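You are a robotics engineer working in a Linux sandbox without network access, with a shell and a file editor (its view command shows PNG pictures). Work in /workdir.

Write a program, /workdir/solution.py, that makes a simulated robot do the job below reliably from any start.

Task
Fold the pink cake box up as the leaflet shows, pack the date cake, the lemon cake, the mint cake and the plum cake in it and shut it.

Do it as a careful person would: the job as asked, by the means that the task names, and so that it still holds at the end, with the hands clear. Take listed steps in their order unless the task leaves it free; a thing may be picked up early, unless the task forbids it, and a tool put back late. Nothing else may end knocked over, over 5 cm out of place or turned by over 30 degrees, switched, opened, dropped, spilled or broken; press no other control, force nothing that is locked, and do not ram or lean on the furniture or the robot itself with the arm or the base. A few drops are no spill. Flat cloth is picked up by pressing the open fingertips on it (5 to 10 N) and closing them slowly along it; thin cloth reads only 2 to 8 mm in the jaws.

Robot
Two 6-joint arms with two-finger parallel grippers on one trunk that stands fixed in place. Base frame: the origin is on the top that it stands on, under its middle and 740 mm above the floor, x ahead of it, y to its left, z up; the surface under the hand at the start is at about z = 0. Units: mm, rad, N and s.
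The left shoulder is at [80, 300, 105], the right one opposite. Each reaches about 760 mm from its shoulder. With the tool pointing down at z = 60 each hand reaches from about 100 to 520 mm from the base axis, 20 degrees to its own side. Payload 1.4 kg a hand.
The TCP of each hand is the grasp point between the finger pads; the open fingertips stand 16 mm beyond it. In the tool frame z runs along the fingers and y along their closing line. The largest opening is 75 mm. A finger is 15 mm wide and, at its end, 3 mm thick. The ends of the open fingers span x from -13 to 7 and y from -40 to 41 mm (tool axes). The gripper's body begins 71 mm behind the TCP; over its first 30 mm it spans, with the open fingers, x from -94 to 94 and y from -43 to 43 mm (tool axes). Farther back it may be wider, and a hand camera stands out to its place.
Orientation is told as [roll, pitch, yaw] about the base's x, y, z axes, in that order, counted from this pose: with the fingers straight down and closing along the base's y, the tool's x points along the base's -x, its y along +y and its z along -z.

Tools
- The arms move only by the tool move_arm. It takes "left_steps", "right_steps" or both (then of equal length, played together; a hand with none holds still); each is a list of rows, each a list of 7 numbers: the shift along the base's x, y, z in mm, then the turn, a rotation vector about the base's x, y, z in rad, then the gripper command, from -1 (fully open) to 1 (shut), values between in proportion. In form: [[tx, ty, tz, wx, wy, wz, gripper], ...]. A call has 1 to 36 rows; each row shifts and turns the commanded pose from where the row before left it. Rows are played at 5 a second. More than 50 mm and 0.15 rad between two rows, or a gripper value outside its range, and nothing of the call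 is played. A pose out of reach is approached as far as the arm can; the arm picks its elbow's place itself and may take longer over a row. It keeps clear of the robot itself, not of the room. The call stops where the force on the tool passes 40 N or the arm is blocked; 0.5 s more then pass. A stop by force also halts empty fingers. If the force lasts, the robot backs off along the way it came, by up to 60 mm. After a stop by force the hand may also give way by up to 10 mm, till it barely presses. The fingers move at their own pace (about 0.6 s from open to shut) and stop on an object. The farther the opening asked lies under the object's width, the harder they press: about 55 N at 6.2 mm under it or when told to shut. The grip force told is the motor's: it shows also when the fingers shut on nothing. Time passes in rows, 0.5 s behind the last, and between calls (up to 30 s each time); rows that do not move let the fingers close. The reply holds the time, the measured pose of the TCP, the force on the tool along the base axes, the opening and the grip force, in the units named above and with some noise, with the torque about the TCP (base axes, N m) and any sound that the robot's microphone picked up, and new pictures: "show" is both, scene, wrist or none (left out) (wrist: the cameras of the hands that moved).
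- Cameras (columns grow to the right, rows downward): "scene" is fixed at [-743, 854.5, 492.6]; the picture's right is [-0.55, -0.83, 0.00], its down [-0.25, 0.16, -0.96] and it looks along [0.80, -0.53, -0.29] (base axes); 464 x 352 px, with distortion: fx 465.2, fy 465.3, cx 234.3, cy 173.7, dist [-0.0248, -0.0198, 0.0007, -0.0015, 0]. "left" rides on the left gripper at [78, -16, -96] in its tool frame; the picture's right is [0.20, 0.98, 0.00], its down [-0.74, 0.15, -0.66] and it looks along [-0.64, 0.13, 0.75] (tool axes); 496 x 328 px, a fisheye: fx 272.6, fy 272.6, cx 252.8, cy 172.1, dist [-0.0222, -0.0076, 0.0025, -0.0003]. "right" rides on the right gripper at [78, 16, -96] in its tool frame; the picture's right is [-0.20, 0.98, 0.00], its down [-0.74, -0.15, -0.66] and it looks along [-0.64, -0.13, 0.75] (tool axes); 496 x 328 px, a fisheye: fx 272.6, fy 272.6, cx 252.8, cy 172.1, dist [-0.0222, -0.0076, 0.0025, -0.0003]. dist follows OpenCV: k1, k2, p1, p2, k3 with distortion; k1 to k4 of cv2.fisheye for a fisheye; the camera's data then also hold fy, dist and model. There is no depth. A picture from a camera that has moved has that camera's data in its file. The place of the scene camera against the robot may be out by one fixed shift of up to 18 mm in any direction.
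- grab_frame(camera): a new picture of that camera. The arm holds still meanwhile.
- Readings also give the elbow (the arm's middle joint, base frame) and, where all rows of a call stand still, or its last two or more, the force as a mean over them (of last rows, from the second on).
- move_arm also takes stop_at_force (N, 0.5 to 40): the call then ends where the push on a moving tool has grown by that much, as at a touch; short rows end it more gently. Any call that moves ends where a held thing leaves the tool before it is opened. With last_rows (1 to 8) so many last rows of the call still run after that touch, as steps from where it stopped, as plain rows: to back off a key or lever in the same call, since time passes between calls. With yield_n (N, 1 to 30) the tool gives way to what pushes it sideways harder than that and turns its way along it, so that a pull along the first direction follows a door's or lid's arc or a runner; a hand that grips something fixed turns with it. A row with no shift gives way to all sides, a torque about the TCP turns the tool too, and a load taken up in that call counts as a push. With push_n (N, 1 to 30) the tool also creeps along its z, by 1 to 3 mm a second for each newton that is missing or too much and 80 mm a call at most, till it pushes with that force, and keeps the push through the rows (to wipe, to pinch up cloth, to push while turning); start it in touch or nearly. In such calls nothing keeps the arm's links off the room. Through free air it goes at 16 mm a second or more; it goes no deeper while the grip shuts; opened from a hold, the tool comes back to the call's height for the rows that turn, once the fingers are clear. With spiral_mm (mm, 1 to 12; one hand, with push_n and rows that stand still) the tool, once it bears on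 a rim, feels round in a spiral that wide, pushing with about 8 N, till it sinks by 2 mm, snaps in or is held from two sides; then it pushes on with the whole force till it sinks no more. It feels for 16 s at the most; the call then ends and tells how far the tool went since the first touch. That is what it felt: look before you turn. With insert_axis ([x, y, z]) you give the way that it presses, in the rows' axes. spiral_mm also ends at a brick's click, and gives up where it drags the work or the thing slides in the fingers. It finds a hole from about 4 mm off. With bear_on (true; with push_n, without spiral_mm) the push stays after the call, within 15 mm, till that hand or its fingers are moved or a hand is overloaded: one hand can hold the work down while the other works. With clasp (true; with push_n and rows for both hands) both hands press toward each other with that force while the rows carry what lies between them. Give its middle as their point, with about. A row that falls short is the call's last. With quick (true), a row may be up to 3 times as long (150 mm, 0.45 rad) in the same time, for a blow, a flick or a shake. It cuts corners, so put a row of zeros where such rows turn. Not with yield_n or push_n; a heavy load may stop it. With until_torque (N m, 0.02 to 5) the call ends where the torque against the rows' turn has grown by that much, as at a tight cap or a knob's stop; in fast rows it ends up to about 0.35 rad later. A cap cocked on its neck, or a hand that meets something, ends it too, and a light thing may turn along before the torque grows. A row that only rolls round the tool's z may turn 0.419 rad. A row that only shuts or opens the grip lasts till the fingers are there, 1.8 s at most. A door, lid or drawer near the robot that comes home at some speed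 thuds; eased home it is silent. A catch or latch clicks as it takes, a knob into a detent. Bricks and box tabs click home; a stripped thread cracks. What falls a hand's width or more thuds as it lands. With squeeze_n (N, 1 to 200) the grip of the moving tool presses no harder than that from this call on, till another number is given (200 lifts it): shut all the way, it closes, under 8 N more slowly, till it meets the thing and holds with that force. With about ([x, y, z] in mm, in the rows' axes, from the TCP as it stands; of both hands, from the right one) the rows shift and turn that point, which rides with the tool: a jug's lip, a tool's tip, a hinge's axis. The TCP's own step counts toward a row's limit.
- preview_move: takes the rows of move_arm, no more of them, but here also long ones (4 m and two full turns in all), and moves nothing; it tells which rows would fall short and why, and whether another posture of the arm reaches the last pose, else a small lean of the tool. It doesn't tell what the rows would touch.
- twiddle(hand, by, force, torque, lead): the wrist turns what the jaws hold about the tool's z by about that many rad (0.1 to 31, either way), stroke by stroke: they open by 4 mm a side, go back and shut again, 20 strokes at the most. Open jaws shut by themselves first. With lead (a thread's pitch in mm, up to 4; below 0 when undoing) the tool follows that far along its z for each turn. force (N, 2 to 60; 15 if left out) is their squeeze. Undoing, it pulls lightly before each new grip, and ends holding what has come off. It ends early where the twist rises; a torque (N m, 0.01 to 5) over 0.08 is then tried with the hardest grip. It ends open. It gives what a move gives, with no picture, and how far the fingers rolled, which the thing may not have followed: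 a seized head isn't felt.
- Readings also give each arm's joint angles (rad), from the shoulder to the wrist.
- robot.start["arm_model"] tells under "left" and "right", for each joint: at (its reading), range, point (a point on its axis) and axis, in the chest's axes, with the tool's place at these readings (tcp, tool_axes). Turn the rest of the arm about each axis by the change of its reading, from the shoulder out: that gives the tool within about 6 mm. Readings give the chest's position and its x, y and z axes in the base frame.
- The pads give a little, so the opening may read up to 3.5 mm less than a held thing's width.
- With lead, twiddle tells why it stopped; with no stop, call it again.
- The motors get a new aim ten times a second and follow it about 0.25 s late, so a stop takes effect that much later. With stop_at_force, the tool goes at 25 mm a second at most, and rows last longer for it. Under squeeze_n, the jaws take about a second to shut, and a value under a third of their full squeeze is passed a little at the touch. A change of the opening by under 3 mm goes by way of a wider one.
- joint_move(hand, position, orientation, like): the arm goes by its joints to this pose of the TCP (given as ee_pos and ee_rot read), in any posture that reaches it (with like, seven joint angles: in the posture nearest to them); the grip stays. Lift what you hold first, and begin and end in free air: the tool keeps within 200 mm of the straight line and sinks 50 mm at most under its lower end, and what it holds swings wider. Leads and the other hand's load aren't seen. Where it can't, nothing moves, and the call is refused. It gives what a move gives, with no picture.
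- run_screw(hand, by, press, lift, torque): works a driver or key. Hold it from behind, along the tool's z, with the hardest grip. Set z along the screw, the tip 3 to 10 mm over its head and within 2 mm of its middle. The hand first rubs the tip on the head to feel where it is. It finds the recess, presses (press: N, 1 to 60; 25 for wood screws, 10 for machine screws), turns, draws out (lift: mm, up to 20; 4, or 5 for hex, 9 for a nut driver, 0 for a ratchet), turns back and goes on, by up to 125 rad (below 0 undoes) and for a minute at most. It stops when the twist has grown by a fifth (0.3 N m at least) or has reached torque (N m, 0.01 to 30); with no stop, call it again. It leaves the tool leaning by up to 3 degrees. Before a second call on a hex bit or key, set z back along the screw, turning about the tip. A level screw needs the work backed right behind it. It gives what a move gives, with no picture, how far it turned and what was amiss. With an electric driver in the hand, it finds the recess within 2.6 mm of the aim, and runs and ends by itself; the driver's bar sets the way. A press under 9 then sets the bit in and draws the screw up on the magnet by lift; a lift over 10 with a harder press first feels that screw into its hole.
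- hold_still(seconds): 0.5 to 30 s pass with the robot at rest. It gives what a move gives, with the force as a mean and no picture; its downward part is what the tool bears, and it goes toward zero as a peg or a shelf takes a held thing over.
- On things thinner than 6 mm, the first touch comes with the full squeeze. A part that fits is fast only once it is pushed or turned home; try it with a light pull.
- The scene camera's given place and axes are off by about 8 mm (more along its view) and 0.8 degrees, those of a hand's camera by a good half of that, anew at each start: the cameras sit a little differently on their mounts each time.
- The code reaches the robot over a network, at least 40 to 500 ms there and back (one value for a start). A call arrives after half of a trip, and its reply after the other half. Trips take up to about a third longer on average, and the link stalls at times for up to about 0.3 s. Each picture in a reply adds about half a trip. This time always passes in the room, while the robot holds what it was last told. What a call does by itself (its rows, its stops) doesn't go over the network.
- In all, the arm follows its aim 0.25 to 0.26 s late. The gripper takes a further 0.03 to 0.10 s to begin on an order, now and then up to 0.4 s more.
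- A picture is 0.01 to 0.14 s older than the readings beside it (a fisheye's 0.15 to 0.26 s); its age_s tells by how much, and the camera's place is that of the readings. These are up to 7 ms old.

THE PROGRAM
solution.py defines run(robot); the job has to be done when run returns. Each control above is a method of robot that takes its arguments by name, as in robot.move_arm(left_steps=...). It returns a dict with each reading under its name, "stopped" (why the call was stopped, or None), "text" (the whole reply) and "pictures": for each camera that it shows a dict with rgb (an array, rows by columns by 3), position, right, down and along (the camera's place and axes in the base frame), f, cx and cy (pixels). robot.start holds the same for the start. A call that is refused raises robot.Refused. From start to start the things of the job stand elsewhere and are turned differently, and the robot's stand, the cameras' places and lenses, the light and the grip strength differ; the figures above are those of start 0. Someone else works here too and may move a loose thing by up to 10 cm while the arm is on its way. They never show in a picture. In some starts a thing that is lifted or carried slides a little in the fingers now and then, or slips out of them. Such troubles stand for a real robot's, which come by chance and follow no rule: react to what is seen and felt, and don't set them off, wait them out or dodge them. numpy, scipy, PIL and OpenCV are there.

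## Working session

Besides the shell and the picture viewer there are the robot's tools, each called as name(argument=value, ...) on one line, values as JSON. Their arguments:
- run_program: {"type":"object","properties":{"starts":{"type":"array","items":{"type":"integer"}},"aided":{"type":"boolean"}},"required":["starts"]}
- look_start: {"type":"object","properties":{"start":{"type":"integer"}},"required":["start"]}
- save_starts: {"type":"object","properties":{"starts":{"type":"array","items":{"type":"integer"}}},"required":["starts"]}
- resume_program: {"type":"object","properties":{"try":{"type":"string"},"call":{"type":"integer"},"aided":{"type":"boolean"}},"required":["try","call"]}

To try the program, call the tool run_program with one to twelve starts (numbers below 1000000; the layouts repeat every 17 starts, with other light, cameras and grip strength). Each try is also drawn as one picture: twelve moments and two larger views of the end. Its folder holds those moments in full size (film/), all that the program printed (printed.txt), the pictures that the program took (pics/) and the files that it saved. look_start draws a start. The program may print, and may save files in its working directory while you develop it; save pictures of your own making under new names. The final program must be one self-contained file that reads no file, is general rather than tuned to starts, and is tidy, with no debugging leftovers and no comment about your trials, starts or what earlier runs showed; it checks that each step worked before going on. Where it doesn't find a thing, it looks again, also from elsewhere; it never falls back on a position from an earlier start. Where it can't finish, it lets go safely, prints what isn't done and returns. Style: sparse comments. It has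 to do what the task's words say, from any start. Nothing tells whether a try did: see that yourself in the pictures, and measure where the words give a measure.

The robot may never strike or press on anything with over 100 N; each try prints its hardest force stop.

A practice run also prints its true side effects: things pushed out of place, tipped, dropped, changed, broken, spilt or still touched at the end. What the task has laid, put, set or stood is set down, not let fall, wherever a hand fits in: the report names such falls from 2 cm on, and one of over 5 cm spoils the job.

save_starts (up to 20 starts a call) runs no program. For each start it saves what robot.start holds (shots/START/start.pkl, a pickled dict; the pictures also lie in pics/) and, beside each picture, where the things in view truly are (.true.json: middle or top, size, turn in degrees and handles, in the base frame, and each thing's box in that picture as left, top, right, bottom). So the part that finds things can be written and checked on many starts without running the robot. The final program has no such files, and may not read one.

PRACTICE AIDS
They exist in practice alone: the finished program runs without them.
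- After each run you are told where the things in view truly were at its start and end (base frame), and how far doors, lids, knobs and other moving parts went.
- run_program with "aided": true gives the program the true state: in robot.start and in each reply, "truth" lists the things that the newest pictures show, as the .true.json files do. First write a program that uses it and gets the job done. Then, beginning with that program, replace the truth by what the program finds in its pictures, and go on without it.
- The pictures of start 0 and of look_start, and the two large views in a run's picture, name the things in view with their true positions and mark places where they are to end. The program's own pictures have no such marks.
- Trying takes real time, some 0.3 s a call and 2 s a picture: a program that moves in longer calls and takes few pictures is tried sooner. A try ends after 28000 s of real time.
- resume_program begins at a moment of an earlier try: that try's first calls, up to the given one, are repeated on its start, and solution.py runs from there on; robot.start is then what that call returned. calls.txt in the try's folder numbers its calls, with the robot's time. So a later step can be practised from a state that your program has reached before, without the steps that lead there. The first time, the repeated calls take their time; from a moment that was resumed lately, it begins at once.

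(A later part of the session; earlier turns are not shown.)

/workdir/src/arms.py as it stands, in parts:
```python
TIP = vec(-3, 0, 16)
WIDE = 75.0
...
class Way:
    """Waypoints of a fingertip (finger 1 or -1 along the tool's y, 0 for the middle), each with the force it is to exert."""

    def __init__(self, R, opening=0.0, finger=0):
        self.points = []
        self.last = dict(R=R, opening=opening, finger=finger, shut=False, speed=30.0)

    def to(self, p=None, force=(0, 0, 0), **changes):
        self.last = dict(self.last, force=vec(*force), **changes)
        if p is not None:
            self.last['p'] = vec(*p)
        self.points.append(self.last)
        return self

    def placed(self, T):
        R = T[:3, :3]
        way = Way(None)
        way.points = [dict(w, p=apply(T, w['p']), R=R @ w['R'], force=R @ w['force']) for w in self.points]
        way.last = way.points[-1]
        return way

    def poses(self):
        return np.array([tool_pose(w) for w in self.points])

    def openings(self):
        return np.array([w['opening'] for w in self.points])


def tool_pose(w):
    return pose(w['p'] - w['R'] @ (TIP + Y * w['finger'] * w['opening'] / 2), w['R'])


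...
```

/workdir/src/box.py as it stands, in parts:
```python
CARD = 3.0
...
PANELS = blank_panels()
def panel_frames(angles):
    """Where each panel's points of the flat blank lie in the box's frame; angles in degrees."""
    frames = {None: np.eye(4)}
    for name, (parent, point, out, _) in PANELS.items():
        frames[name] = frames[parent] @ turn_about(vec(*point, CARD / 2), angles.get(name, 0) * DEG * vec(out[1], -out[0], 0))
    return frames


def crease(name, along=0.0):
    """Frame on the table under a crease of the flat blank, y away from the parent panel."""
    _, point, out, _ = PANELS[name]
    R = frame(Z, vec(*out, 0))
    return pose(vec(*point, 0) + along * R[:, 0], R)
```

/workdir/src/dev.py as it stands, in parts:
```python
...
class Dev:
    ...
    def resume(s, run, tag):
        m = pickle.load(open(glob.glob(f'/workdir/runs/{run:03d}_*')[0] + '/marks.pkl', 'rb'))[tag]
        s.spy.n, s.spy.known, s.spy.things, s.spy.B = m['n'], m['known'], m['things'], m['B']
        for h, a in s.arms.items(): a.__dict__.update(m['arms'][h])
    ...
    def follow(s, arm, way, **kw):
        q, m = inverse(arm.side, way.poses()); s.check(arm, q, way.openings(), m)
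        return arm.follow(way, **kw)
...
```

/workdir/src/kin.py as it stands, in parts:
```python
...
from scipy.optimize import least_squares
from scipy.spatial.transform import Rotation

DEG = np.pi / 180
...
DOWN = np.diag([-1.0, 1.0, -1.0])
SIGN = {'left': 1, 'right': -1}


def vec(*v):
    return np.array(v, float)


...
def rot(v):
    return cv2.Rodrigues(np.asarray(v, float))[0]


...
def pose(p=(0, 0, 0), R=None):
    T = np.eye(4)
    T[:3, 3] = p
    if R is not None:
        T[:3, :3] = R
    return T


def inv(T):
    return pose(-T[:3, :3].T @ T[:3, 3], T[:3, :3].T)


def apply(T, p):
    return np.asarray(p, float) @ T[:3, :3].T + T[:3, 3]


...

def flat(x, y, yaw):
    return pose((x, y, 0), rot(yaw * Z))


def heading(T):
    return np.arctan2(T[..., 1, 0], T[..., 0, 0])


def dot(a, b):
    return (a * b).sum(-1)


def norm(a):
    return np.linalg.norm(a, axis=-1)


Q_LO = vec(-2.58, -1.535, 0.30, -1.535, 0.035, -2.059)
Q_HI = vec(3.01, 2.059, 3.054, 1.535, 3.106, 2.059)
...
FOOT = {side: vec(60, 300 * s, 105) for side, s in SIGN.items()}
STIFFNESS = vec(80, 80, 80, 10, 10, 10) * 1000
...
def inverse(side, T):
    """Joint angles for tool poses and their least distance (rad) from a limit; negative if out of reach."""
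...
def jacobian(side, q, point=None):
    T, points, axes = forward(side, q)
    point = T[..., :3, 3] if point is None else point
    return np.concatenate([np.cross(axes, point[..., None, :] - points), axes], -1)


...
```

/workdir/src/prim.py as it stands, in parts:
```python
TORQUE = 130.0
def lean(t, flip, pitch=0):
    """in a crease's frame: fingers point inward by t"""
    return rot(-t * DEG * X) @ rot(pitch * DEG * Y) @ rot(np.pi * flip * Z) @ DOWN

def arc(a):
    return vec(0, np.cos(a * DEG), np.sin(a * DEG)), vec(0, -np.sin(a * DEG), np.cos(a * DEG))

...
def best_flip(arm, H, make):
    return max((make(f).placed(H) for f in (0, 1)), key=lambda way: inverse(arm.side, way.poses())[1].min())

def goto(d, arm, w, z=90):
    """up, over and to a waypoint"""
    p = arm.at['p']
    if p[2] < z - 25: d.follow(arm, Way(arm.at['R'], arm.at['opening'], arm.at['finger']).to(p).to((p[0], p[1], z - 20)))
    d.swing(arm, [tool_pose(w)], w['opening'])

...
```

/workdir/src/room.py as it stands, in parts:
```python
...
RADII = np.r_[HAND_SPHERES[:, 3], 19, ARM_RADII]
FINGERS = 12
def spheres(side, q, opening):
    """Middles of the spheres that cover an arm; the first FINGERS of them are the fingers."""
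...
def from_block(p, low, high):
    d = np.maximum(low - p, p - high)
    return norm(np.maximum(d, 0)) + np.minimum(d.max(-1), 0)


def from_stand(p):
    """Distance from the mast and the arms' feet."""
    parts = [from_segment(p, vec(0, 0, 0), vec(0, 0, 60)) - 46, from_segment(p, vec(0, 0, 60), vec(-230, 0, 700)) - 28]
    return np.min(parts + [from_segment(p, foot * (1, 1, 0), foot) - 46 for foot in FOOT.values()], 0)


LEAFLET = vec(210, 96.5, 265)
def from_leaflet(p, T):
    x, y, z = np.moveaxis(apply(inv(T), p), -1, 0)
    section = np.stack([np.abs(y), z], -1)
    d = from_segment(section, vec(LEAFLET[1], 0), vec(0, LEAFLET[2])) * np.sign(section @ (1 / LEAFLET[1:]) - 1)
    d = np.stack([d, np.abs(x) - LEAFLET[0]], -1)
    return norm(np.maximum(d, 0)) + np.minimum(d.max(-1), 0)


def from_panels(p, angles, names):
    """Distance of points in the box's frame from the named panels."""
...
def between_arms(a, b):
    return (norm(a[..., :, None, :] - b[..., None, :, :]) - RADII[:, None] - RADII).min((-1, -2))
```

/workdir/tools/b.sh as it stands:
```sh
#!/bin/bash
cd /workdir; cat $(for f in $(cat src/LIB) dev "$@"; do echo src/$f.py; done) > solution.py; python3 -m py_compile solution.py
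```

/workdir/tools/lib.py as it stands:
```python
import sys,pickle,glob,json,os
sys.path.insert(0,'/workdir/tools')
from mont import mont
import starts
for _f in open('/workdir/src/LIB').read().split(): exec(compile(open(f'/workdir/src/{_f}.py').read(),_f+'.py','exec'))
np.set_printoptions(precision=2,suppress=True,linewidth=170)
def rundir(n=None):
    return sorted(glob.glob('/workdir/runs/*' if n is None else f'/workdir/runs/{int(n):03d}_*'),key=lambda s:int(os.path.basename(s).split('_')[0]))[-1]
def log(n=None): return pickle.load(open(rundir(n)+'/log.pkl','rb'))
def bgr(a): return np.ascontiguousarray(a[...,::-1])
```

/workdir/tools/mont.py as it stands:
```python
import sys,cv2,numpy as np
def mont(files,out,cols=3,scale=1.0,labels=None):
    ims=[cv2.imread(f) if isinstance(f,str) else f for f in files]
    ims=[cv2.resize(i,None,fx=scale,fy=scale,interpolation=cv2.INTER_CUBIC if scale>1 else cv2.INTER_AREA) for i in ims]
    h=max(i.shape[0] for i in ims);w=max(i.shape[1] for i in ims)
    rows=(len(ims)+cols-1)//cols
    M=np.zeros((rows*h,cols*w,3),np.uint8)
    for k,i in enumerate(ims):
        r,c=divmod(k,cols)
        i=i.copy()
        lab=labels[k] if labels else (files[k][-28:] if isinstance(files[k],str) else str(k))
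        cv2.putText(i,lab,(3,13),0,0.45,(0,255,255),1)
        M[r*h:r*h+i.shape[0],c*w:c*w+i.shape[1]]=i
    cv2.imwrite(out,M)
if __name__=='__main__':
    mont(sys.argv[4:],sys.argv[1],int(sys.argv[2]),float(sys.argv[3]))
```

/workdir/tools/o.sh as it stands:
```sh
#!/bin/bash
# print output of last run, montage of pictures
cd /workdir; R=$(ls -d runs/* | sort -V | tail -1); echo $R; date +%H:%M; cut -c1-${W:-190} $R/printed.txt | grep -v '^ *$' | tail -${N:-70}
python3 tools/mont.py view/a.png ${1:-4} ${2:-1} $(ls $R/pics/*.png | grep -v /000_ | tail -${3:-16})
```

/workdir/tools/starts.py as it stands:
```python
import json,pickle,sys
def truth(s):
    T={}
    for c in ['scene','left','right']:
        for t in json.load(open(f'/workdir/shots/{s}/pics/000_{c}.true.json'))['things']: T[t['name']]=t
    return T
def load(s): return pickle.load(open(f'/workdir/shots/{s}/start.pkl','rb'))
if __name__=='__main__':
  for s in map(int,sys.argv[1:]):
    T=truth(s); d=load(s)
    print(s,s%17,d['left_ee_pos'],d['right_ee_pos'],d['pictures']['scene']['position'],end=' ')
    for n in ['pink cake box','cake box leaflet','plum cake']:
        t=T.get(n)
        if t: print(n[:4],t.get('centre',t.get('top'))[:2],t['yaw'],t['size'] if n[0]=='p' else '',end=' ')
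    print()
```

resume_program(try="022_start1", call=3, aided=true)

```text
start 1: the program ran to its end; ended at 210 s after 163 calls; force stops 0; side effects: cake box is still touched; cake box left side is still touched; picture: runs/032_start1/film.png
truly, at the start (base frame, mm): pink cake box middle [316.0, 192.0, 2.0], turned 103.0 degrees; date cake middle [674.0, 112.0, 20.0], turned 104.0 degrees; pink cake box inside top [314.0, 192.0, 3.0], turned 103.0 degrees; lemon cake middle [659.0, 201.0, 20.0], turned 100.0 degrees; mint cake middle [570.0, 185.0, 20.0], turned 104.0 degrees; plum cake middle [585.0, 97.0, 20.0], turned 92.0 degrees; pink cake box right front ear middle [402.0, 320.0, 2.0], turned to -0.0 degrees (shut 90.0, open 0.0); pink cake box front wall middle [424.0, 217.0, 2.0], turned to -0.0 degrees (shut 90.0, open 0.0); pink cake box wall top middle [451.0, 223.0, 2.0], turned to -0.0 degrees (shut 90.0, open 0.0); pink cake box inner wall middle [477.0, 230.0, 2.0], turned to 0.0 degrees (shut 90.0, open 0.0); pink cake box right side middle [292.0, 295.0, 2.0], turned to 0.0 degrees (shut 90.0, open 0.0); pink cake box left front ear middle [449.0, 115.0, 2.0], turned to -0.0 degrees (shut 90.0, open 0.0); pink cake box right back ear middle [185.0, 270.0, 2.0], turned to 0.0 degrees (shut 90.0, open 0.0); pink cake box left side middle [340.0, 89.0, 2.0], turned to 0.0 degrees (shut 90.0, open 0.0); cake box leaflet middle [601.0, -169.0, 133.0], turned 166.0 degrees; pink cake box back wall middle [208.0, 167.0, 2.0], turned to -0.0 degrees (shut 90.0, open 0.0)
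truly, at the end (base frame, mm): pink cake box middle [318.0, 191.0, 2.0], turned 102.0 degrees; date cake middle [674.0, 112.0, 20.0], turned 104.0 degrees; pink cake box inside top [317.0, 191.0, 3.0], turned 102.0 degrees; lemon cake middle [659.0, 201.0, 20.0], turned 100.0 degrees; mint cake middle [570.0, 185.0, 20.0], turned 104.0 degrees; plum cake middle [585.0, 97.0, 20.0], turned 92.0 degrees; pink cake box left side middle [341.0, 88.0, 2.0], turned to 0.1 degrees (shut 90.0, open 0.0); pink cake box right side middle [296.0, 294.0, 2.0], turned to 1.1 degrees (shut 90.0, open 0.0); pink cake box left back ear middle [233.0, 64.0, 2.0], turned to 0.2 degrees (shut 90.0, open 0.0); pink cake box back wall middle [210.0, 167.0, 2.0], turned to 0.1 degrees (shut 90.0, open 0.0); pink cake box right back ear middle [188.0, 270.0, 2.0], turned to 0.8 degrees (shut 90.0, open 0.0); pink cake box right front ear middle [405.0, 318.0, 2.0], turned to 0.4 degrees (shut 90.0, open 0.0); pink cake box left front ear middle [451.0, 112.0, 2.0], turned to 0.0 degrees (shut 90.0, open 0.0); pink cake box front wall middle [426.0, 215.0, 2.0], turned to 0.0 degrees (shut 90.0, open 0.0); pink cake box wall top middle [453.0, 221.0, 2.0], turned to -0.0 degrees (shut 90.0, open 0.0); pink cake box inner wall middle [480.0, 226.0, 2.0], turned to -0.0 degrees (shut 90.0, open 0.0)
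truly, parts that move: pink cake box right front ear turns from 90 (shut) to 0 (open) degrees: -0 at the start, -0 to 0.4 on the way, 0.4 at the end; pink cake box front wall turns from 90 (shut) to 0 (open) degrees: -0 at the start, -0 to -0 on the way, 0 at the end; pink cake box wall top turns from 90 (shut) to 0 (open) degrees: -0 at the start, -0 to -0 on the way, -0 at the end; pink cake box inner wall turns from 90 (shut) to 0 (open) degrees: 0 at the start, 0 to 0 on the way, -0 at the end; pink cake box right side turns from 90 (shut) to 0 (open) degrees: 0 at the start, 0 to 11.6 on the way, 1.1 at the end; pink cake box left front ear turns from 90 (shut) to 0 (open) degrees: -0 at the start, -0 to -0 on the way, 0 at the end; pink cake box right back ear turns from 90 (shut) to 0 (open) degrees: 0 at the start, 0 to 0.8 on the way, 0.8 at the end; pink cake box left side turns from 90 (shut) to 0 (open) degrees: 0 at the start, 0 to 0.6 on the way, 0.1 at the end
```

```bash
cd /workdir && N=200 W=150 tools/o.sh 3 1 18
```

```text
runs/032_start1
22:59
   #0 truth box [316.0, 192.0, 2.0] 103.0 tilt 0
lean 6 pitch 0 yaw 0 push 5 down 2 tip [-1.2 44.7 -0.3] rise 7.5 left 0.0
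lean 3 pitch 0 yaw 0 push 5 down 2 tip [-0.2 44.6 -0.3] rise 5.6 left 0.1
lean 9 pitch 0 yaw 0 push 5 down 2 tip [-1.9 44.5 -0.1] rise 5.9 left 0.4
held
lean 5 pitch 15 yaw 0 push 5 down 2 tip [ 1.7 44.9  1.5] rise 11.5 left -0.0
lean 5 pitch -15 yaw 0 push 5 down 2 tip [-3.7 44.5  2.4] rise 7.2 left 0.1
lean 5 pitch 35 yaw 0 push 5 down 2 tip [ 1.4 44.7  3.5] rise 9.1 left -0.0
lean 5 pitch -35 yaw 0 push 5 down 2 tip [-2.  44.7  5.9] rise 8.7 left -0.0
lean 5 pitch 0 yaw 8 push 5 down 2 tip [-0.7 45.9  0.1] rise 6.7 left -0.0
lean 5 pitch 0 yaw -8 push 5 down 2 tip [-1.2 45.3 -0.3] rise 6.3 left 0.4
held
lean 5 pitch 20 yaw 20 push 5 down 2 tip [ 1.9 25.5  5. ] rise 13.6 left 0.1
lean 5 pitch 20 yaw -20 push 5 down 2 tip [ 1.7 46.5  1.7] rise 6.2 left 0.4
lean 5 pitch -20 yaw 20 push 5 down 2 tip [-4.5 48.1  3.4] rise 6.8 left -0.0
held
lean 5 pitch -20 yaw -20 push 5 down 2 tip [ 9.5 26.8  7.1] rise 10.5 left 0.1
lean 5 pitch 0 yaw 0 push 5 down 20 tip [-1.4 44.5 -0.5] rise 6.9 left 0.1
lean 20 pitch 0 yaw 0 push 5 down 20 tip [-0.2 44.6  1.3] rise 2.7 left 1.1
```

```bash
cd /workdir && cat > src/t1.py <<'EOF'

def stroke(d, L, top, t=6, pitch=0, push=10, o=75, name='side+', w=48, hold=0):
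    H = d.B @ crease(name, 0); z0 = 6 * abs(np.sin(pitch * DEG))
    def make(flip):
        way = Way(lean(t, flip, pitch), o, 1 - 2 * flip).to((0, w + 8, 10)).to((0, w + 6, z0), (0, 0, -3), speed=8)
        way.to((0, w - 3, z0), (0, -3, -2)).to(force=(0, -push, -2))
        for a in np.linspace(0, top, int(top / 5) + 2)[1:]:
            out, up = arc(a)
            way.to(w * out - 4 * Y + z0 * Z, min(a / 20, 1) * TORQUE / w * up - push * out)
        return way
    way = best_flip(L, H, make)
    if L.at['p'][2] > 50: goto(d, L, dict(way.points[0], p=way.points[0]['p'] + 40 * Z), 0)
    d.follow(L, way, show='wrist'); a = d.known[name]
    if hold: d.spy.hold_still(seconds=hold)
    back = Way(H[:3, :3].T @ L.at['R'], o, L.at['finger']).to((0, w - 4, z0 + 4 + top / 4), (0, -push / 2, 0), speed=4).to((0, w, z0 + 2 + top / 4)).to((0, w + 8, z0 + 2 + top / 4))
    d.follow(L, back.placed(H), show='wrist')
    print('stroke', top, 'reached', a, 'left', d.known[name])

def main(d):
    L, R = d.L, d.R
    d.resume(22, 'pin'); d.spy.quiet = True
    for top, hold in (13, 0), (17, 0), (21, 0), (26, 0), (36, 0):
        stroke(d, L, top, hold=hold)
    if d.known['side+'] < 3:
        for top, hold in (17, 0), (24, 0), (36, 0):
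            stroke(d, L, top, hold=hold, pitch=15)
EOF
tools/b.sh prim t1
```

```text
(no output)
```

resume_program(try="022_start1", call=3, aided=true)

```text
start 1: the program ran to its end; ended at 38 s after 11 calls; force stops 0; side effects: cake box is still touched; cake box left side is still touched; picture: runs/033_start1/film.png
truly, at the start (base frame, mm): pink cake box middle [316.0, 192.0, 2.0], turned 103.0 degrees; date cake middle [674.0, 112.0, 20.0], turned 104.0 degrees; pink cake box inside top [314.0, 192.0, 3.0], turned 103.0 degrees; lemon cake middle [659.0, 201.0, 20.0], turned 100.0 degrees; mint cake middle [570.0, 185.0, 20.0], turned 104.0 degrees; plum cake middle [585.0, 97.0, 20.0], turned 92.0 degrees; pink cake box right front ear middle [402.0, 320.0, 2.0], turned to -0.0 degrees (shut 90.0, open 0.0); pink cake box front wall middle [424.0, 217.0, 2.0], turned to -0.0 degrees (shut 90.0, open 0.0); pink cake box wall top middle [451.0, 223.0, 2.0], turned to -0.0 degrees (shut 90.0, open 0.0); pink cake box inner wall middle [477.0, 230.0, 2.0], turned to 0.0 degrees (shut 90.0, open 0.0); pink cake box right side middle [292.0, 295.0, 2.0], turned to 0.0 degrees (shut 90.0, open 0.0); pink cake box left front ear middle [449.0, 115.0, 2.0], turned to -0.0 degrees (shut 90.0, open 0.0); pink cake box right back ear middle [185.0, 270.0, 2.0], turned to 0.0 degrees (shut 90.0, open 0.0); pink cake box left side middle [340.0, 89.0, 2.0], turned to 0.0 degrees (shut 90.0, open 0.0); cake box leaflet middle [601.0, -169.0, 133.0], turned 166.0 degrees; pink cake box back wall middle [208.0, 167.0, 2.0], turned to -0.0 degrees (shut 90.0, open 0.0)
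truly, at the end (base frame, mm): pink cake box middle [318.0, 190.0, 2.0], turned 102.0 degrees; date cake middle [674.0, 112.0, 20.0], turned 104.0 degrees; pink cake box inside top [317.0, 190.0, 3.0], turned 102.0 degrees; lemon cake middle [659.0, 201.0, 20.0], turned 100.0 degrees; mint cake middle [570.0, 185.0, 20.0], turned 104.0 degrees; plum cake middle [585.0, 97.0, 20.0], turned 92.0 degrees; pink cake box right side middle [297.0, 293.0, 7.0], turned to 12.5 degrees (shut 90.0, open 0.0); pink cake box left side middle [340.0, 87.0, 2.0], turned to 0.1 degrees (shut 90.0, open 0.0); pink cake box left back ear middle [232.0, 64.0, 2.0], turned to 0.1 degrees (shut 90.0, open 0.0); pink cake box right back ear middle [189.0, 270.0, 7.0], turned to 0.0 degrees (shut 90.0, open 0.0); pink cake box back wall middle [210.0, 167.0, 2.0], turned to 0.1 degrees (shut 90.0, open 0.0); pink cake box right front ear middle [407.0, 316.0, 7.0], turned to -0.0 degrees (shut 90.0, open 0.0); pink cake box left front ear middle [450.0, 110.0, 2.0], turned to -0.0 degrees (shut 90.0, open 0.0); pink cake box front wall middle [427.0, 213.0, 2.0], turned to 0.5 degrees (shut 90.0, open 0.0); pink cake box wall top middle [454.0, 219.0, 2.0], turned to -0.0 degrees (shut 90.0, open 0.0); pink cake box inner wall middle [480.0, 224.0, 2.0], turned to -0.0 degrees (shut 90.0, open 0.0)
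truly, parts that move: pink cake box right front ear turns from 90 (shut) to 0 (open) degrees: -0 at the start, -0 to -0 on the way, -0 at the end; pink cake box front wall turns from 90 (shut) to 0 (open) degrees: -0 at the start, -0 to 0.5 on the way, 0.5 at the end; pink cake box wall top turns from 90 (shut) to 0 (open) degrees: -0 at the start, -0 to -0 on the way, -0 at the end; pink cake box inner wall turns from 90 (shut) to 0 (open) degrees: 0 at the start, 0 to 0 on the way, -0 at the end; pink cake box right side turns from 90 (shut) to 0 (open) degrees: 0 at the start, 0 to 30.8 on the way, 12.5 at the end; pink cake box left front ear turns from 90 (shut) to 0 (open) degrees: -0 at the start, -0 to -0 on the way, -0 at the end; pink cake box right back ear turns from 90 (shut) to 0 (open) degrees: 0 at the start, 0 to 0 on the way, 0 at the end; pink cake box left side turns from 90 (shut) to 0 (open) degrees: 0 at the start, 0 to 0.2 on the way, 0.1 at the end
```

```bash
cd /workdir && N=200 W=150 tools/o.sh 3 1 18
```

```text
runs/033_start1
23:01
   #0 truth box [316.0, 192.0, 2.0] 103.0 tilt 0
stroke 13 reached 10.1 left 0.2
stroke 17 reached 12.4 left -0.0
stroke 21 reached 14.9 left -0.0
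stroke 26 reached 1.8 left 1.8
stroke 36 reached 30.8 left 12.5
```

```bash
cd /workdir && python3 - <<'EOF'
import sys; sys.path.insert(0,'tools')
import starts
for s in [0,1,2,20,4,5,6,7,8,9,10,11,12,13,14,15,16,17,30,37]:
    T=starts.truth(s); d=starts.load(s)
    g=lambda n:(T[n]['centre'][:2],T[n]['yaw']) if n in T else None
    print(s,g('pink cake box'),g('cake box leaflet'),g('cake board'),[g(n+' cake') and [int(v) for v in g(n+' cake')[0]] for n in('date','lemon','mint','plum')],[int(v) for v in d['left_ee_pos']],[int(v) for v in d['right_ee_pos']])
EOF
python3 tools/mont.py view/a.png 4 1 $(for s in 0 1 2 20 4 5 6 7 8 9 10 11 12 13 14 15; do echo shots/$s/pics/000_scene.png; done)
```

```text
0 ([216.0, 151.0], 114.0) ([375.0, -181.0], 167.0) ([518.0, 201.0], -140.0) [[523, 265], [455, 206], [513, 138], [582, 196]] [396, 296, 125] [304, -296, 127]
1 ([316.0, 192.0], 103.0) ([601.0, -169.0], 166.0) None [[674, 112], [659, 201], [570, 185], [585, 97]] [396, 295, 121] [397, -295, 124]
2 ([257.0, 213.0], 95.0) ([503.0, -147.0], 176.0) None [[646, 188], [587, 121], [654, 61], [714, 129]] [396, 295, 121] [397, -295, 124]
20 ([346.0, -94.0], 36.0) ([311.0, -592.0], 129.0) None [[527, -320], [549, -407], [636, -386], [615, -299]] [396, 296, 123] [100, -643, 127]
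4 ([244.0, 221.0], 113.0) ([605.0, -155.0], 177.0) ([574.0, 83.0], 180.0) [[619, 128], [529, 128], [529, 38], [619, 38]] [397, 295, 106] [395, -295, 128]
5 ([365.0, 193.0], 60.0) ([539.0, -149.0], 177.0) None [[601, 187], [660, 119], [728, 178], [669, 246]] [393, 295, 121] [398, -295, 124]
6 ([332.0, 180.0], 75.0) None None [[695, 226], [610, 256], [580, 172], [664, 141]] [396, 295, 125] [396, -295, 124]
7 ([223.0, 171.0], 86.0) ([639.0, -145.0], -179.0) ([621.0, 117.0], -120.0) [[605, 178], [560, 101], [637, 55], [683, 133]] [396, 295, 123] [392, -295, 126]
8 ([260.0, 208.0], 112.0) ([506.0, -169.0], 169.0) ([606.0, 180.0], -137.0) [[609, 244], [543, 183], [604, 117], [670, 178]] [397, 295, 121] [396, -295, 124]
9 ([318.0, 141.0], 95.0) ([535.0, -162.0], 174.0) None [[647, 58], [659, 147], [569, 159], [558, 69]] [392, 295, 121] [397, -295, 124]
10 ([259.0, 211.0], 121.0) ([446.0, -161.0], 176.0) ([621.0, 165.0], -125.0) [[610, 227], [558, 154], [632, 102], [684, 175]] [396, 295, 125] [398, -295, 124]
11 ([267.0, 225.0], 101.0) ([533.0, -152.0], -170.0) None [[712, 123], [737, 210], [650, 235], [625, 149]] [397, 294, 113] [397, -300, 123]
12 ([307.0, 170.0], 53.0) ([559.0, -163.0], 174.0) ([623.0, 256.0], -107.0) [[594, 312], [567, 226], [653, 199], [680, 285]] [397, 295, 120] [396, -295, 124]
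13 ([282.0, -128.0], 26.0) None ([578.0, -474.0], -176.0) [[620, -426], [530, -432], [537, -522], [626, -516]] [398, 295, 108] [396, -295, 124]
14 ([296.0, 135.0], 127.0) ([608.0, -163.0], -170.0) ([675.0, 219.0], 157.0) [[734, 243], [651, 278], [616, 195], [699, 160]] [397, 295, 126] [397, -299, 128]
15 ([299.0, 209.0], 99.0) None None [[778, 272], [688, 267], [692, 177], [782, 182]] [396, 295, 120] [396, -295, 124]
16 ([359.0, 147.0], 102.0) ([597.0, -164.0], 173.0) None [[735, 186], [664, 131], [719, 60], [790, 115]] [396, 295, 127] [396, -296, 124]
17 ([216.0, 151.0], 114.0) ([375.0, -181.0], 167.0) ([518.0, 201.0], -140.0) [[523, 265], [455, 206], [513, 138], [582, 196]] [397, 295, 126] [304, -296, 127]
30 ([282.0, -128.0], 26.0) None ([578.0, -474.0], -176.0) [[620, -426], [530, -432], [537, -522], [626, -516]] [397, 295, 108] [396, -295, 124]
37 ([346.0, -94.0], 36.0) ([310.0, -593.0], 129.0) None [[527, -320], [549, -407], [636, -386], [615, -299]] [396, 296, 123] [99, -645, 128]
```

View /workdir/view/a.png

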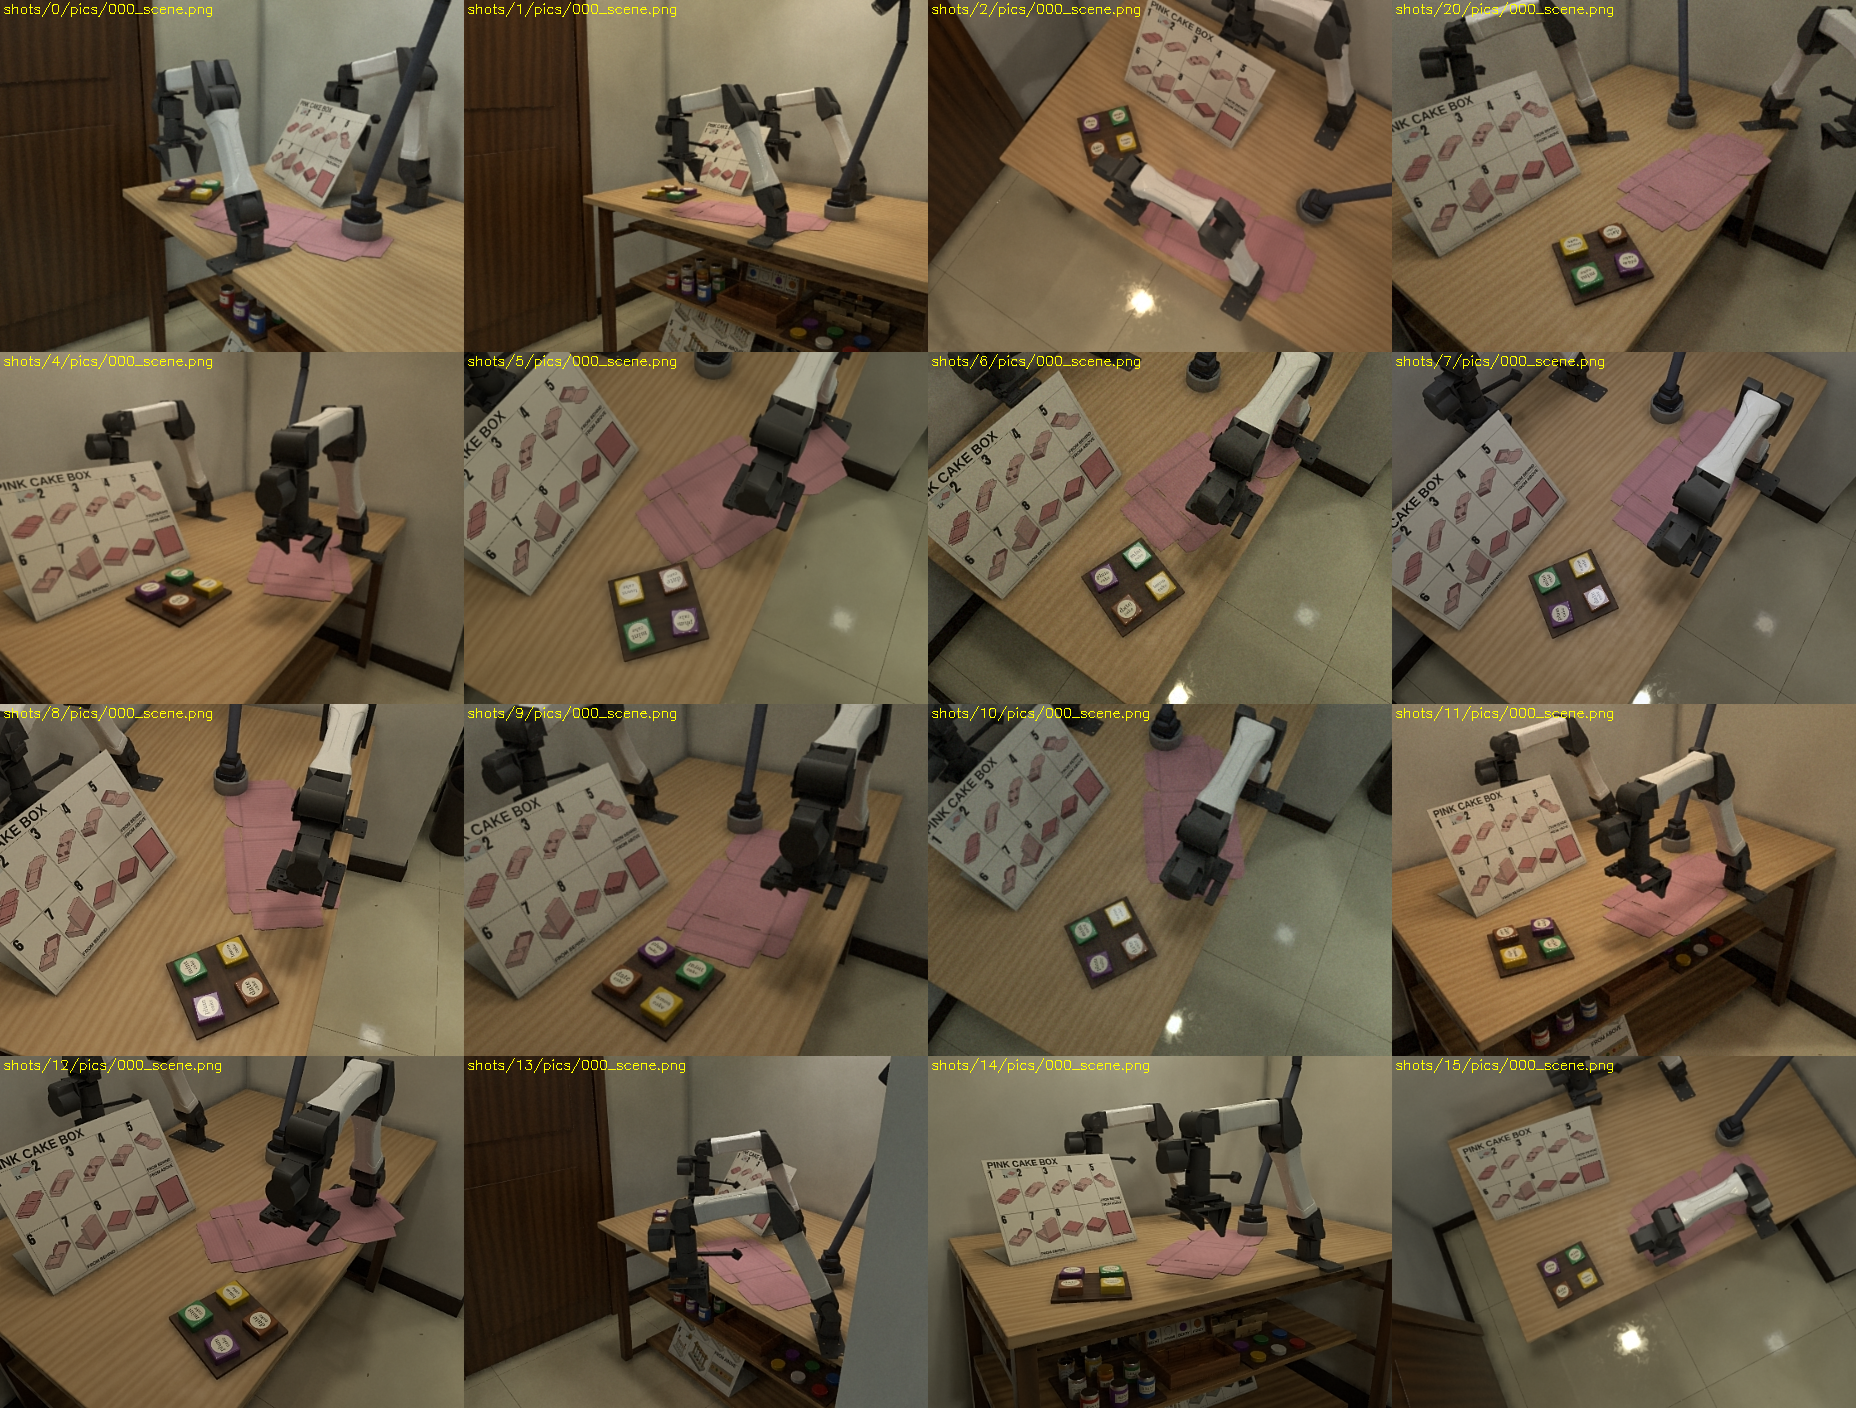

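```bash
cd /workdir && sed -i 's/^from scipy.spatial.transform import Rotation/from scipy.spatial import ConvexHull\nfrom scipy.spatial.transform import Rotation/' src/kin.py && python3 - <<'EOF'
s=open('/workdir/src/kin.py').read()
s=s.replace('''def flat(x, y, yaw):
    return pose((x, y, 0), rot(yaw * Z))
''','''def flat(x, y, yaw):
    T = np.tile(np.eye(4), np.shape(yaw) + (1, 1))
    T[..., 0, 0] = T[..., 1, 1] = np.cos(yaw)
    T[..., 0, 1], T[..., 1, 0], T[..., 0, 3], T[..., 1, 3] = -np.sin(yaw), np.sin(yaw), x, y
    return T
''').replace('''    return np.asarray(p, float) @ T[:3, :3].T + T[:3, 3]
''','''    return np.asarray(p, float) @ np.swapaxes(T[..., :3, :3], -1, -2) + (T[:3, 3] if T.ndim == 2 else T[..., None, :3, 3])
''').replace('''    return np.linalg.norm(a, axis=-1)
''','''    return np.sqrt(dot(a, a))
''').replace('''    return (a * b).sum(-1)
''','''    return np.einsum('...i,...i', a, b)
''')
open('/workdir/src/kin.py','w').write(s)
EOF
cat >> src/box.py <<'EOF'


def rim_points(angles, step=45):
    frames, points = panel_frames(angles), []
    for name, (*_, outline) in PANELS.items():
        corners = np.array([(x, y, CARD / 2) for x, y in outline])
        for a, b in zip(corners, np.roll(corners, 1, 0)):
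            points += list(apply(frames[name], np.linspace(a, b, int(norm(b - a) / step) + 1, endpoint=False)))
    return np.unique(np.round(np.array(points) / 4), axis=0) * 4
EOF
cat >> src/room.py <<'EOF'


BOARD = vec(85, 85, 31)
CORNERS = np.array([(1, 1, 0), (-1, 1, 0), (-1, -1, 0), (1, -1, 0)], float)


class Room:
    """What stands on the table. The table itself is taken to reach only as far as things stand on it."""

    def __init__(self, leaflet, board, blank):
        self.leaflet, self.board = leaflet, board
        feet = [foot + 55 * CORNERS for foot in (*FOOT.values(), 0 * X)]
        ground = [apply(leaflet, CORNERS * LEAFLET), apply(board, CORNERS * BOARD), apply(blank, CORNERS * (140, 128, 0)), *feet]
        self.edges = ConvexHull(np.vstack(ground)[:, :2]).equations

    def beyond(self, p):
        return (p[..., :2] @ self.edges[:, :2].T + self.edges[:, 2]).max(-1)

    def from_board(self, p):
        return from_block(apply(inv(self.board), p), -BOARD, BOARD)

    def for_arm(self, P, busy=True):
        """Least clearance of an arm's spheres; busy fingers may touch the table and the board."""
        d = np.minimum(from_leaflet(P, self.leaflet) - 8, 150 - self.beyond(P))
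        d[..., :-10] = np.minimum(d[..., :-10], from_stand(P[..., :-10, :]))
        d[..., -7:] = np.minimum(d[..., -7:], from_stand(P[..., -7:, :]))
        low = np.minimum(P[..., 2], self.from_board(P))
        if busy:
            low[..., :FINGERS] = np.inf
        return (np.minimum(d, low) - RADII).min(-1)

    def for_box(self, B, points):
        """Least clearance of the box; flat card slides under the stand and may overhang a little."""
        p = apply(B, points)
        d = np.minimum(np.minimum(from_leaflet(p, self.leaflet) - 4, self.from_board(p)), 70 - self.beyond(p))
        return np.minimum(d, np.where(points[:, 2] > 5, from_stand(p), np.inf)).min(-1)
EOF
cat > src/plan.py <<'EOF'


class Task:
    """A piece of work on the box: ways for the working hand to choose from, and spots where the other may hold it down."""

    def __init__(self, ways, states, spots=None, press=16.0):
        self.ways, self.states, self.spots, self.press = ways, states, spots, press
        self.points = np.unique(np.vstack([rim_points(angles) for angles in states]), axis=0)


def ease(room, side, T, openings, forces):
    """How well (mm) an arm gets through rows of poses while it exerts the forces, and its spheres."""
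    q, reach = inverse(side, T)
    margin, P = 200 * reach.min(-1), np.zeros(T.shape[:-2] + (len(RADII), 3))
    ok = margin > 0
    if ok.any():
        q, T = q[ok], T[ok]
        tips = T[..., :3, 3] + T[..., :3, :3] @ TIP
        bend = dot(jacobian(side, q, tips)[..., :3], np.broadcast_to(forces, ok.shape + tips.shape[1:])[ok][..., None, :]) / STIFFNESS
        P[ok] = spheres(side, q, openings)
        spare = np.minimum(q + bend - Q_LO, Q_HI - q - bend).min(-1)
        margin[ok] = np.min([200 * reach[ok], 200 * spare + 15, 300 * (0.44 - np.hypot(bend[..., 1:4].sum(-1), bend[..., 4])),
                             room.for_arm(P[ok]), np.where(tips[..., 2] < 10, 25 - room.beyond(tips), np.inf)], (0, -1))
    return margin, P


def way_ease(room, side, B, way):
    keys = way.keys()
    forces = np.array([w['force'] for w in keys.points])
    return ease(room, side, B[..., None, :, :] @ keys.poses(), keys.openings(), forces @ np.swapaxes(B[..., :3, :3], -1, -2))


def pointing(side, p, tilt, sway=0, roll=0):
    """Tool poses with the fingertip at points p, tilted away from the arm's foot and swayed sideways (degrees)."""
    out = p - FOOT[side]
    R = rot(-tilt * DEG * Y) @ rot(sway * DEG * X) @ rot(roll * DEG * Z) @ DOWN
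    T = flat(p[..., 0], p[..., 1], np.arctan2(out[..., 1], out[..., 0])) @ pose(-R @ TIP, R)
    T[..., 2, 3] += p[..., 2]
    return T


HOLDS = [(tilt, sway, roll) for tilt in (14, 27, 38, 0, -12) for sway in (0, 20, -20) for roll in (0, 80, -80)]
ENOUGH = 25.0


def best_hold(room, side, B, task, other):
    """The best pose in which an arm holds the box down beside the other arm's spheres."""
    T = np.concatenate([pointing(side, apply(B, task.spots), *hold) for hold in HOLDS])
    above = pose(60 * Z) @ T
    margin, P = ease(room, side, np.stack([T, above], 1), 0, vec(-task.press * Z, 0 * Z))
    ok = margin > 0
    if not ok.any():
        return margin.max(), None
    T, P, margin = T[ok], P[ok, 0], margin[ok]
    margin = np.minimum(margin, between_arms(P[:, None], other).min(-1))
    local = apply(inv(B), P)
    for angles in task.states:
        raised = [name for name, F in panel_frames(angles).items() if F[2, 2] < 0.99 or F[2, 3] > 5]
        margin = np.minimum(margin, (from_panels(local, angles, raised) - RADII).min(-1) + 8)
    awkward = np.repeat([abs(tilt - 14) / 12 + abs(sway) / 10 + abs(roll) / 50 for tilt, sway, roll in HOLDS], len(task.spots))[ok]
    best = np.argmax(np.minimum(margin, ENOUGH) - awkward)
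    return margin[best], T[best]


def options(room, B, task):
    """For each place of the box, the scores of all (side, way) pairs."""
    clear = room.for_box(B, task.points) + 8
    scores = np.full((len(B), 2, len(task.ways)), -np.inf)
    for i, side in enumerate(SIGN):
        limit = clear
        if task.spots is not None:
            far = norm((apply(B, task.spots) - FOOT[OTHER[side]])[..., :2])
            limit = np.minimum(clear, np.minimum(610 - far, far - 140).max(-1))
        ok = limit > 0
        for k, way in enumerate(task.ways):
            scores[ok, i, k] = np.minimum(np.minimum(way_ease(room, side, B[ok], way)[0], limit[ok]), ENOUGH) - way.cost
    return scores


class Plan:
    def __init__(self, score=-np.inf, B=None, side=None, way=None, hold=None):
        self.score, self.B, self.side, self.way, self.hold = score, B, side, way, hold


def plan_at(room, B, task, scores=None, floor=-10.0, tries=8):
    scores = options(room, B[None], task)[0] if scores is None else scores
    best = Plan()
    for index in np.argsort(-scores, None)[:tries]:
        score, side, way = scores.flat[index], list(SIGN)[index // len(task.ways)], task.ways[index % len(task.ways)]
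        if score <= max(best.score, floor, -way.cost):
            continue
        hold = None
        if task.spots is not None:
            margin, hold = best_hold(room, OTHER[side], B, task, way_ease(room, side, B[None], way)[1][0])
            score = min(score, margin - way.cost) if margin > 0 else -np.inf
        if score > best.score:
            best = Plan(score, B, side, way, hold)
    return best


def places_near(B, rng, n=6000):
    """Other places for the box, the nearest first, and the effort to get there."""
    shift = rng.normal(size=(n, 3)) * (1, 1, 0.006) * rng.uniform(15, 130, (n, 1))
    effort = norm(shift[:, :2]) + 200 * np.abs(shift[:, 2])
    shift, pivot = shift[np.argsort(effort)], pose(-80 * X)
    return B @ pivot @ flat(*shift.T) @ inv(pivot), np.sort(effort)


def plan_elsewhere(room, B, task, rng, passable=lambda B: True):
    places, effort = places_near(B, rng)
    ok = room.for_box(places, task.points) > 0
    places, toll = places[ok], effort[ok] / 25
    best, worth = Plan(), -np.inf
    for i in range(0, len(places), 120):
        if worth > ENOUGH - 3 - toll[i]:
            break
        scores = options(room, places[i:i + 120], task)
        hopes = scores.max((1, 2)) - toll[i:i + 120]
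        for k in np.argsort(-hopes)[:5]:
            if hopes[k] > worth and passable(places[i + k]):
                plan = plan_at(room, places[i + k], task, scores[k], worth + toll[i + k], 3)
                if plan.score - toll[i + k] > worth:
                    best, worth = plan, plan.score - toll[i + k]
    return best
EOF
python3 - <<'EOF'
s=open('/workdir/src/kin.py').read()
s=s.replace("SIGN = {'left': 1, 'right': -1}\n","SIGN = {'left': 1, 'right': -1}\nOTHER = {'left': 'right', 'right': 'left'}\n")
open('/workdir/src/kin.py','w').write(s)
s=open('/workdir/src/arms.py').read()
s=s.replace('''    def __init__(self, R, opening=0.0, finger=0):
        self.points = []
        self.last = dict(R=R, opening=opening, finger=finger, shut=False, speed=30.0)
''','''    def __init__(self, R=None, opening=0.0, finger=0, points=()):
        self.points, self.cost, self.style = list(points), 0.0, None
        self.last = self.points[-1] if self.points else dict(R=R, opening=opening, finger=finger, shut=False, speed=30.0)

    def __add__(self, other):
        return Way(points=self.points + other.points)

    def __getitem__(self, part):
        return Way(points=self.points[part])

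    def offered(self, style, cost=0.0):
        self.style, self.cost = style, cost
        return self

    def keys(self):
        """The few waypoints that stand for all of them."""
        spots = np.array([np.r_[apply(tool_pose(w), -80 * Z), w['p'], 3 * w['force']] for w in self.points])
        chosen, gaps = [0], norm(spots - spots[0])
        while gaps.max() > 28:
            chosen.append(gaps.argmax())
            gaps = np.minimum(gaps, norm(spots - spots[chosen[-1]]))
        return Way(points=[self.points[i] for i in sorted(chosen)])
''').replace('''        way = Way(None)
        way.points = [dict(w, p=apply(T, w['p']), R=R @ w['R'], force=R @ w['force']) for w in self.points]
        way.last = way.points[-1]
        return way
''','''        return Way(points=[dict(w, p=apply(T, w['p']), R=R @ w['R'], force=R @ w['force']) for w in self.points])
''')
open('/workdir/src/arms.py','w').write(s)
EOF
cat > src/ways.py <<'EOF'


TORQUE = 130.0
FLAPS = {'side+': (48, 0, 'base'), 'side-': (48, 0, 'base'), 'wing+': (38.5, -14, 'lid'), 'wing-': (38.5, 14, 'lid'), 'tuck': (40, 0, 'lid')}


def lean(t, flip, pitch=0):
    """In a crease's frame: the jaws close across the crease, the fingers point inward by t and toward the camera's side by pitch."""
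    return rot(-t * DEG * X) @ rot(np.pi * flip * Z) @ rot(pitch * DEG * Y) @ DOWN


def arc(a):
    return vec(0, np.cos(a * DEG), np.sin(a * DEG)), vec(0, -np.sin(a * DEG), np.cos(a * DEG))


def corner_drop(pitch):
    return 6 * abs(np.sin(pitch * DEG))


def pry_way(w, flip, pitch, push=11.0, t=6.0, top=38):
    """The outer finger's pad presses on the edge of the flat panel and takes it up by friction."""
    low = corner_drop(pitch) * Z
    way = Way(lean(t, flip, pitch), WIDE, 1 - 2 * flip).to((0, w + 10, 70)).to((0, w + 10, 10)).to((w + 9) * Y + low, (0, 0, -3), speed=8)
    way.to((w - 3) * Y + low, (0, -3, -2)).to(force=(0, -push, -2))
    for a in np.linspace(0, top, 8)[1:]:
        out, up = arc(a)
        way.to(w * out - 4 * Y + low, min(a / 20, 1) * TORQUE / w * up - np.interp(a, [24, 40], [push, 0.6 * push]) * out, speed=max(8, w / 6))
    return way


def sweep_way(w, flip, pitch, top=134, t=12.0, push=5.0, depth=14):
    low = corner_drop(pitch) * Z
    way = Way(lean(t, flip, pitch), 40, 1 - 2 * flip).to((0, w + 12, 30)).to((w + 9) * Y + low, (0, 0, -1), speed=10)
    way.to((w - 3) * Y + low, (0, -push, 0))
    for a in [10, 22, 34, *np.linspace(45, top, int((top - 45) / 12) + 2)]:
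        out, up = arc(a)
        r = w - np.interp(a, [10, 60], [0, depth])
        way.to(r * out - 1.5 * up + 1.5 * Z + low, TORQUE * min(0.4 + a / 40, 0.8 + a / 300) / r * up - np.interp(a, [25, 60], [push, 0]) * out)
    return way


def relax_way(w, flip, pitch, top=134, t=12.0, depth=14):
    way = Way(lean(t, flip, pitch), 40, 1 - 2 * flip)
    for s in 0.75, 0.5, 0.25, 0:
        out, up = arc(top - 66 * (1 - s))
        way.to((w - depth) * out - 1.5 * up + (1.5 + corner_drop(pitch)) * Z, s * TORQUE / (w - depth) * up, speed=15)
    return way.to((0, 24, w + 25), speed=30)


def spots_on(name, inset=16, step=24):
    corners = np.array(PANELS[name][3])
    low, high = corners.min(0) + inset, corners.max(0) - inset
    xs, ys = (np.linspace(a, b, int((b - a) / step) + 1) for a, b in zip(low, high))
    return np.array([(x, y, CARD) for x in xs for y in ys])


def flap_task(name, angles, top):
    w, middle, parent = FLAPS[name]
    ways = [(pry_way(w, flip, pitch) + sweep_way(w, flip, pitch, top)).placed(crease(name, middle)).offered((flip, pitch), cost)
            for flip in (0, 1) for pitch, cost in ((15, 0), (30, 2), (0, 4), (-20, 5), (-35, 7))]
    spots = spots_on(parent)
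    spots = spots[np.abs(apply(inv(crease(name, middle)), spots)[:, 0]) < 35]
    return Task(ways, [dict(angles, **{name: a}) for a in (45, 90, top)], spots[spots[:, 0] < -165] if name == 'tuck' else spots)
EOF
echo "kin cam box arms room plan ways" > src/LIB
cat >> tools/lib.py <<'EOF'
LEAF={6:(560,-160,175),13:(330,-560,125),15:(600,-160,175)}
def layout(s):
    T=starts.truth(s); t=T['pink cake box']; B=flat(*t['centre'][:2],(t['yaw']-90)*DEG)
    t=T.get('cake box leaflet'); l=(*t['centre'][:2],t['yaw']) if t else LEAF[s]
    c=np.array([T[n+' cake']['centre'] for n in('date','lemon','mint','plum')]); m=c.mean(0); v=c[0]-m
    return Room(flat(l[0],l[1],l[2]*DEG),flat(m[0],m[1],np.arctan2(v[1],v[0])+np.pi/4),B),B
ALL=[0,1,2,20,4,5,6,7,8,9,10,11,12,13,14,15,16]
def xyh(B): return '(%d,%d,%d)'%(B[0,3],B[1,3],heading(B)/DEG)
EOF
cat > /tmp/a.py <<'EOF'
exec(open('/workdir/tools/lib.py').read())
import time
for s in ALL:
    room,B=layout(s); ang={}; rng=np.random.default_rng(0); t0=time.time(); o=[xyh(B)]
    for name in FLAPS:
        if name=='wing+': ang.update({k:90 for k in ('fear+','fear-','bear+','bear-','front','top','inner')})
        task=flap_task(name,ang,134)
        p=plan_at(room,B,task); mv=''
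        if p.score<8:
            p2=plan_elsewhere(room,B,task,rng)
            if p2.score>p.score: p=p2; B=p.B; mv=xyh(B)
        o.append(f"{name}{mv} {p.side and p.side[0]}{p.way and p.way.style} {p.score:.0f}"); ang[name]=80
    print(s,' | '.join(o),'%.0fs'%(time.time()-t0),flush=True)
EOF
python3 /tmp/a.py
```

```text
0 (216,151,24) | side+ l(0, 15) 14 | side- l(1, 15) 14 | wing+(273,124,22) l(0, 30) 22 | wing-(289,188,20) r(1, 15) 25 | tuck(294,201,13) l(1, -20) 20 5s
1 (316,192,13) | side+ l(0, 15) 25 | side- r(1, -20) 14 | wing+(367,167,13) l(0, 30) 22 | wing- r(1, 15) 25 | tuck(410,153,13) r(0, 0) 21 5s
2 (257,213,5) | side+ l(0, 15) 13 | side- r(0, 15) 13 | wing+(275,93,7) l(1, 15) 23 | wing-(322,109,8) r(1, 15) 24 | tuck(321,144,45) r(1, 15) 25 5s
20 (346,-94,-54) | side+ l(0, -20) 20 | side- r(1, 15) 24 | wing+ l(0, 0) 21 | wing- r(0, -35) 17 | tuck l(1, 15) 25 1s
4 (244,221,23) | side+(274,208,22) l(0, 15) 25 | side- r(1, -20) 15 | wing+(287,137,24) l(0, 30) 22 | wing- r(1, 15) 19 | tuck(312,149,48) r(1, 15) 25 5s
5 (365,193,-29) | side+ l(0, 0) 9 | side- r(1, 15) 13 | wing+(372,165,-29) l(0, 15) 23 | wing- r(1, 30) 18 | tuck(424,104,-35) l(0, 30) 22 2s
6 (332,180,-14) | side+ l(0, 0) 16 | side- r(0, 15) 20 | wing+(392,188,-13) l(0, 15) 24 | wing- r(0, -20) 12 | tuck(426,154,-1) l(1, 15) 23 3s
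7 (223,171,-4) | side+(262,167,-3) l(0, 15) 25 | side- r(0, 15) 25 | wing+(343,87,-1) l(0, 15) 25 | wing- r(1, 15) 23 | tuck(355,119,36) r(1, 30) 22 5s
8 (260,208,22) | side+ l(0, 15) 16 | side- r(1, -20) 15 | wing+(286,133,22) l(0, 30) 22 | wing- r(1, 15) 16 | tuck(315,128,44) r(1, 15) 25 4s
9 (318,141,5) | side+ l(0, 15) 16 | side- r(1, 0) 12 | wing+(342,120,4) l(0, 30) 22 | wing- r(1, 15) 24 | tuck(404,223,10) l(1, 15) 21 5s
10 (259,211,31) | side+ l(0, 15) 25 | side- r(1, -20) 16 | wing+(307,168,31) l(0, 30) 22 | wing-(297,184,29) r(1, 15) 24 | tuck(317,244,49) r(1, 15) 25 7s
11 (267,225,11) | side+ l(0, 15) 15 | side- r(1, -20) 13 | wing+(346,118,11) l(0, 15) 25 | wing- r(1, 15) 24 | tuck(424,138,12) r(0, 0) 21 5s
12 (307,170,-37) | side+(305,155,-35) l(0, 0) 21 | side- r(1, 15) 24 | wing+(310,134,-36) l(0, 15) 22 | wing-(392,146,-33) r(1, 30) 22 | tuck(441,112,-34) l(0, 15) 23 13s
13 (282,-128,-64) | side+ r(0, 15) 15 | side- r(1, 15) 15 | wing+ l(0, 0) 21 | wing-(331,-169,-66) r(0, 15) 22 | tuck l(0, 15) 25 21s
14 (296,135,37) | side+ l(0, 15) 25 | side- r(1, -20) 14 | wing+(303,152,37) l(0, 15) 25 | wing- r(1, -20) 18 | tuck(300,165,50) r(1, 15) 25 3s
15 (299,209,9) | side+ l(0, 15) 25 | side- r(1, -35) 15 | wing+(364,161,11) l(0, 30) 22 | wing- r(1, 15) 23 | tuck(410,163,14) r(0, 0) 21 5s
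16 (359,147,12) | side+ l(0, 15) 24 | side- r(1, -20) 15 | wing+ l(0, 30) 22 | wing- r(1, 15) 24 | tuck(420,161,14) r(0, 0) 21 5s
```

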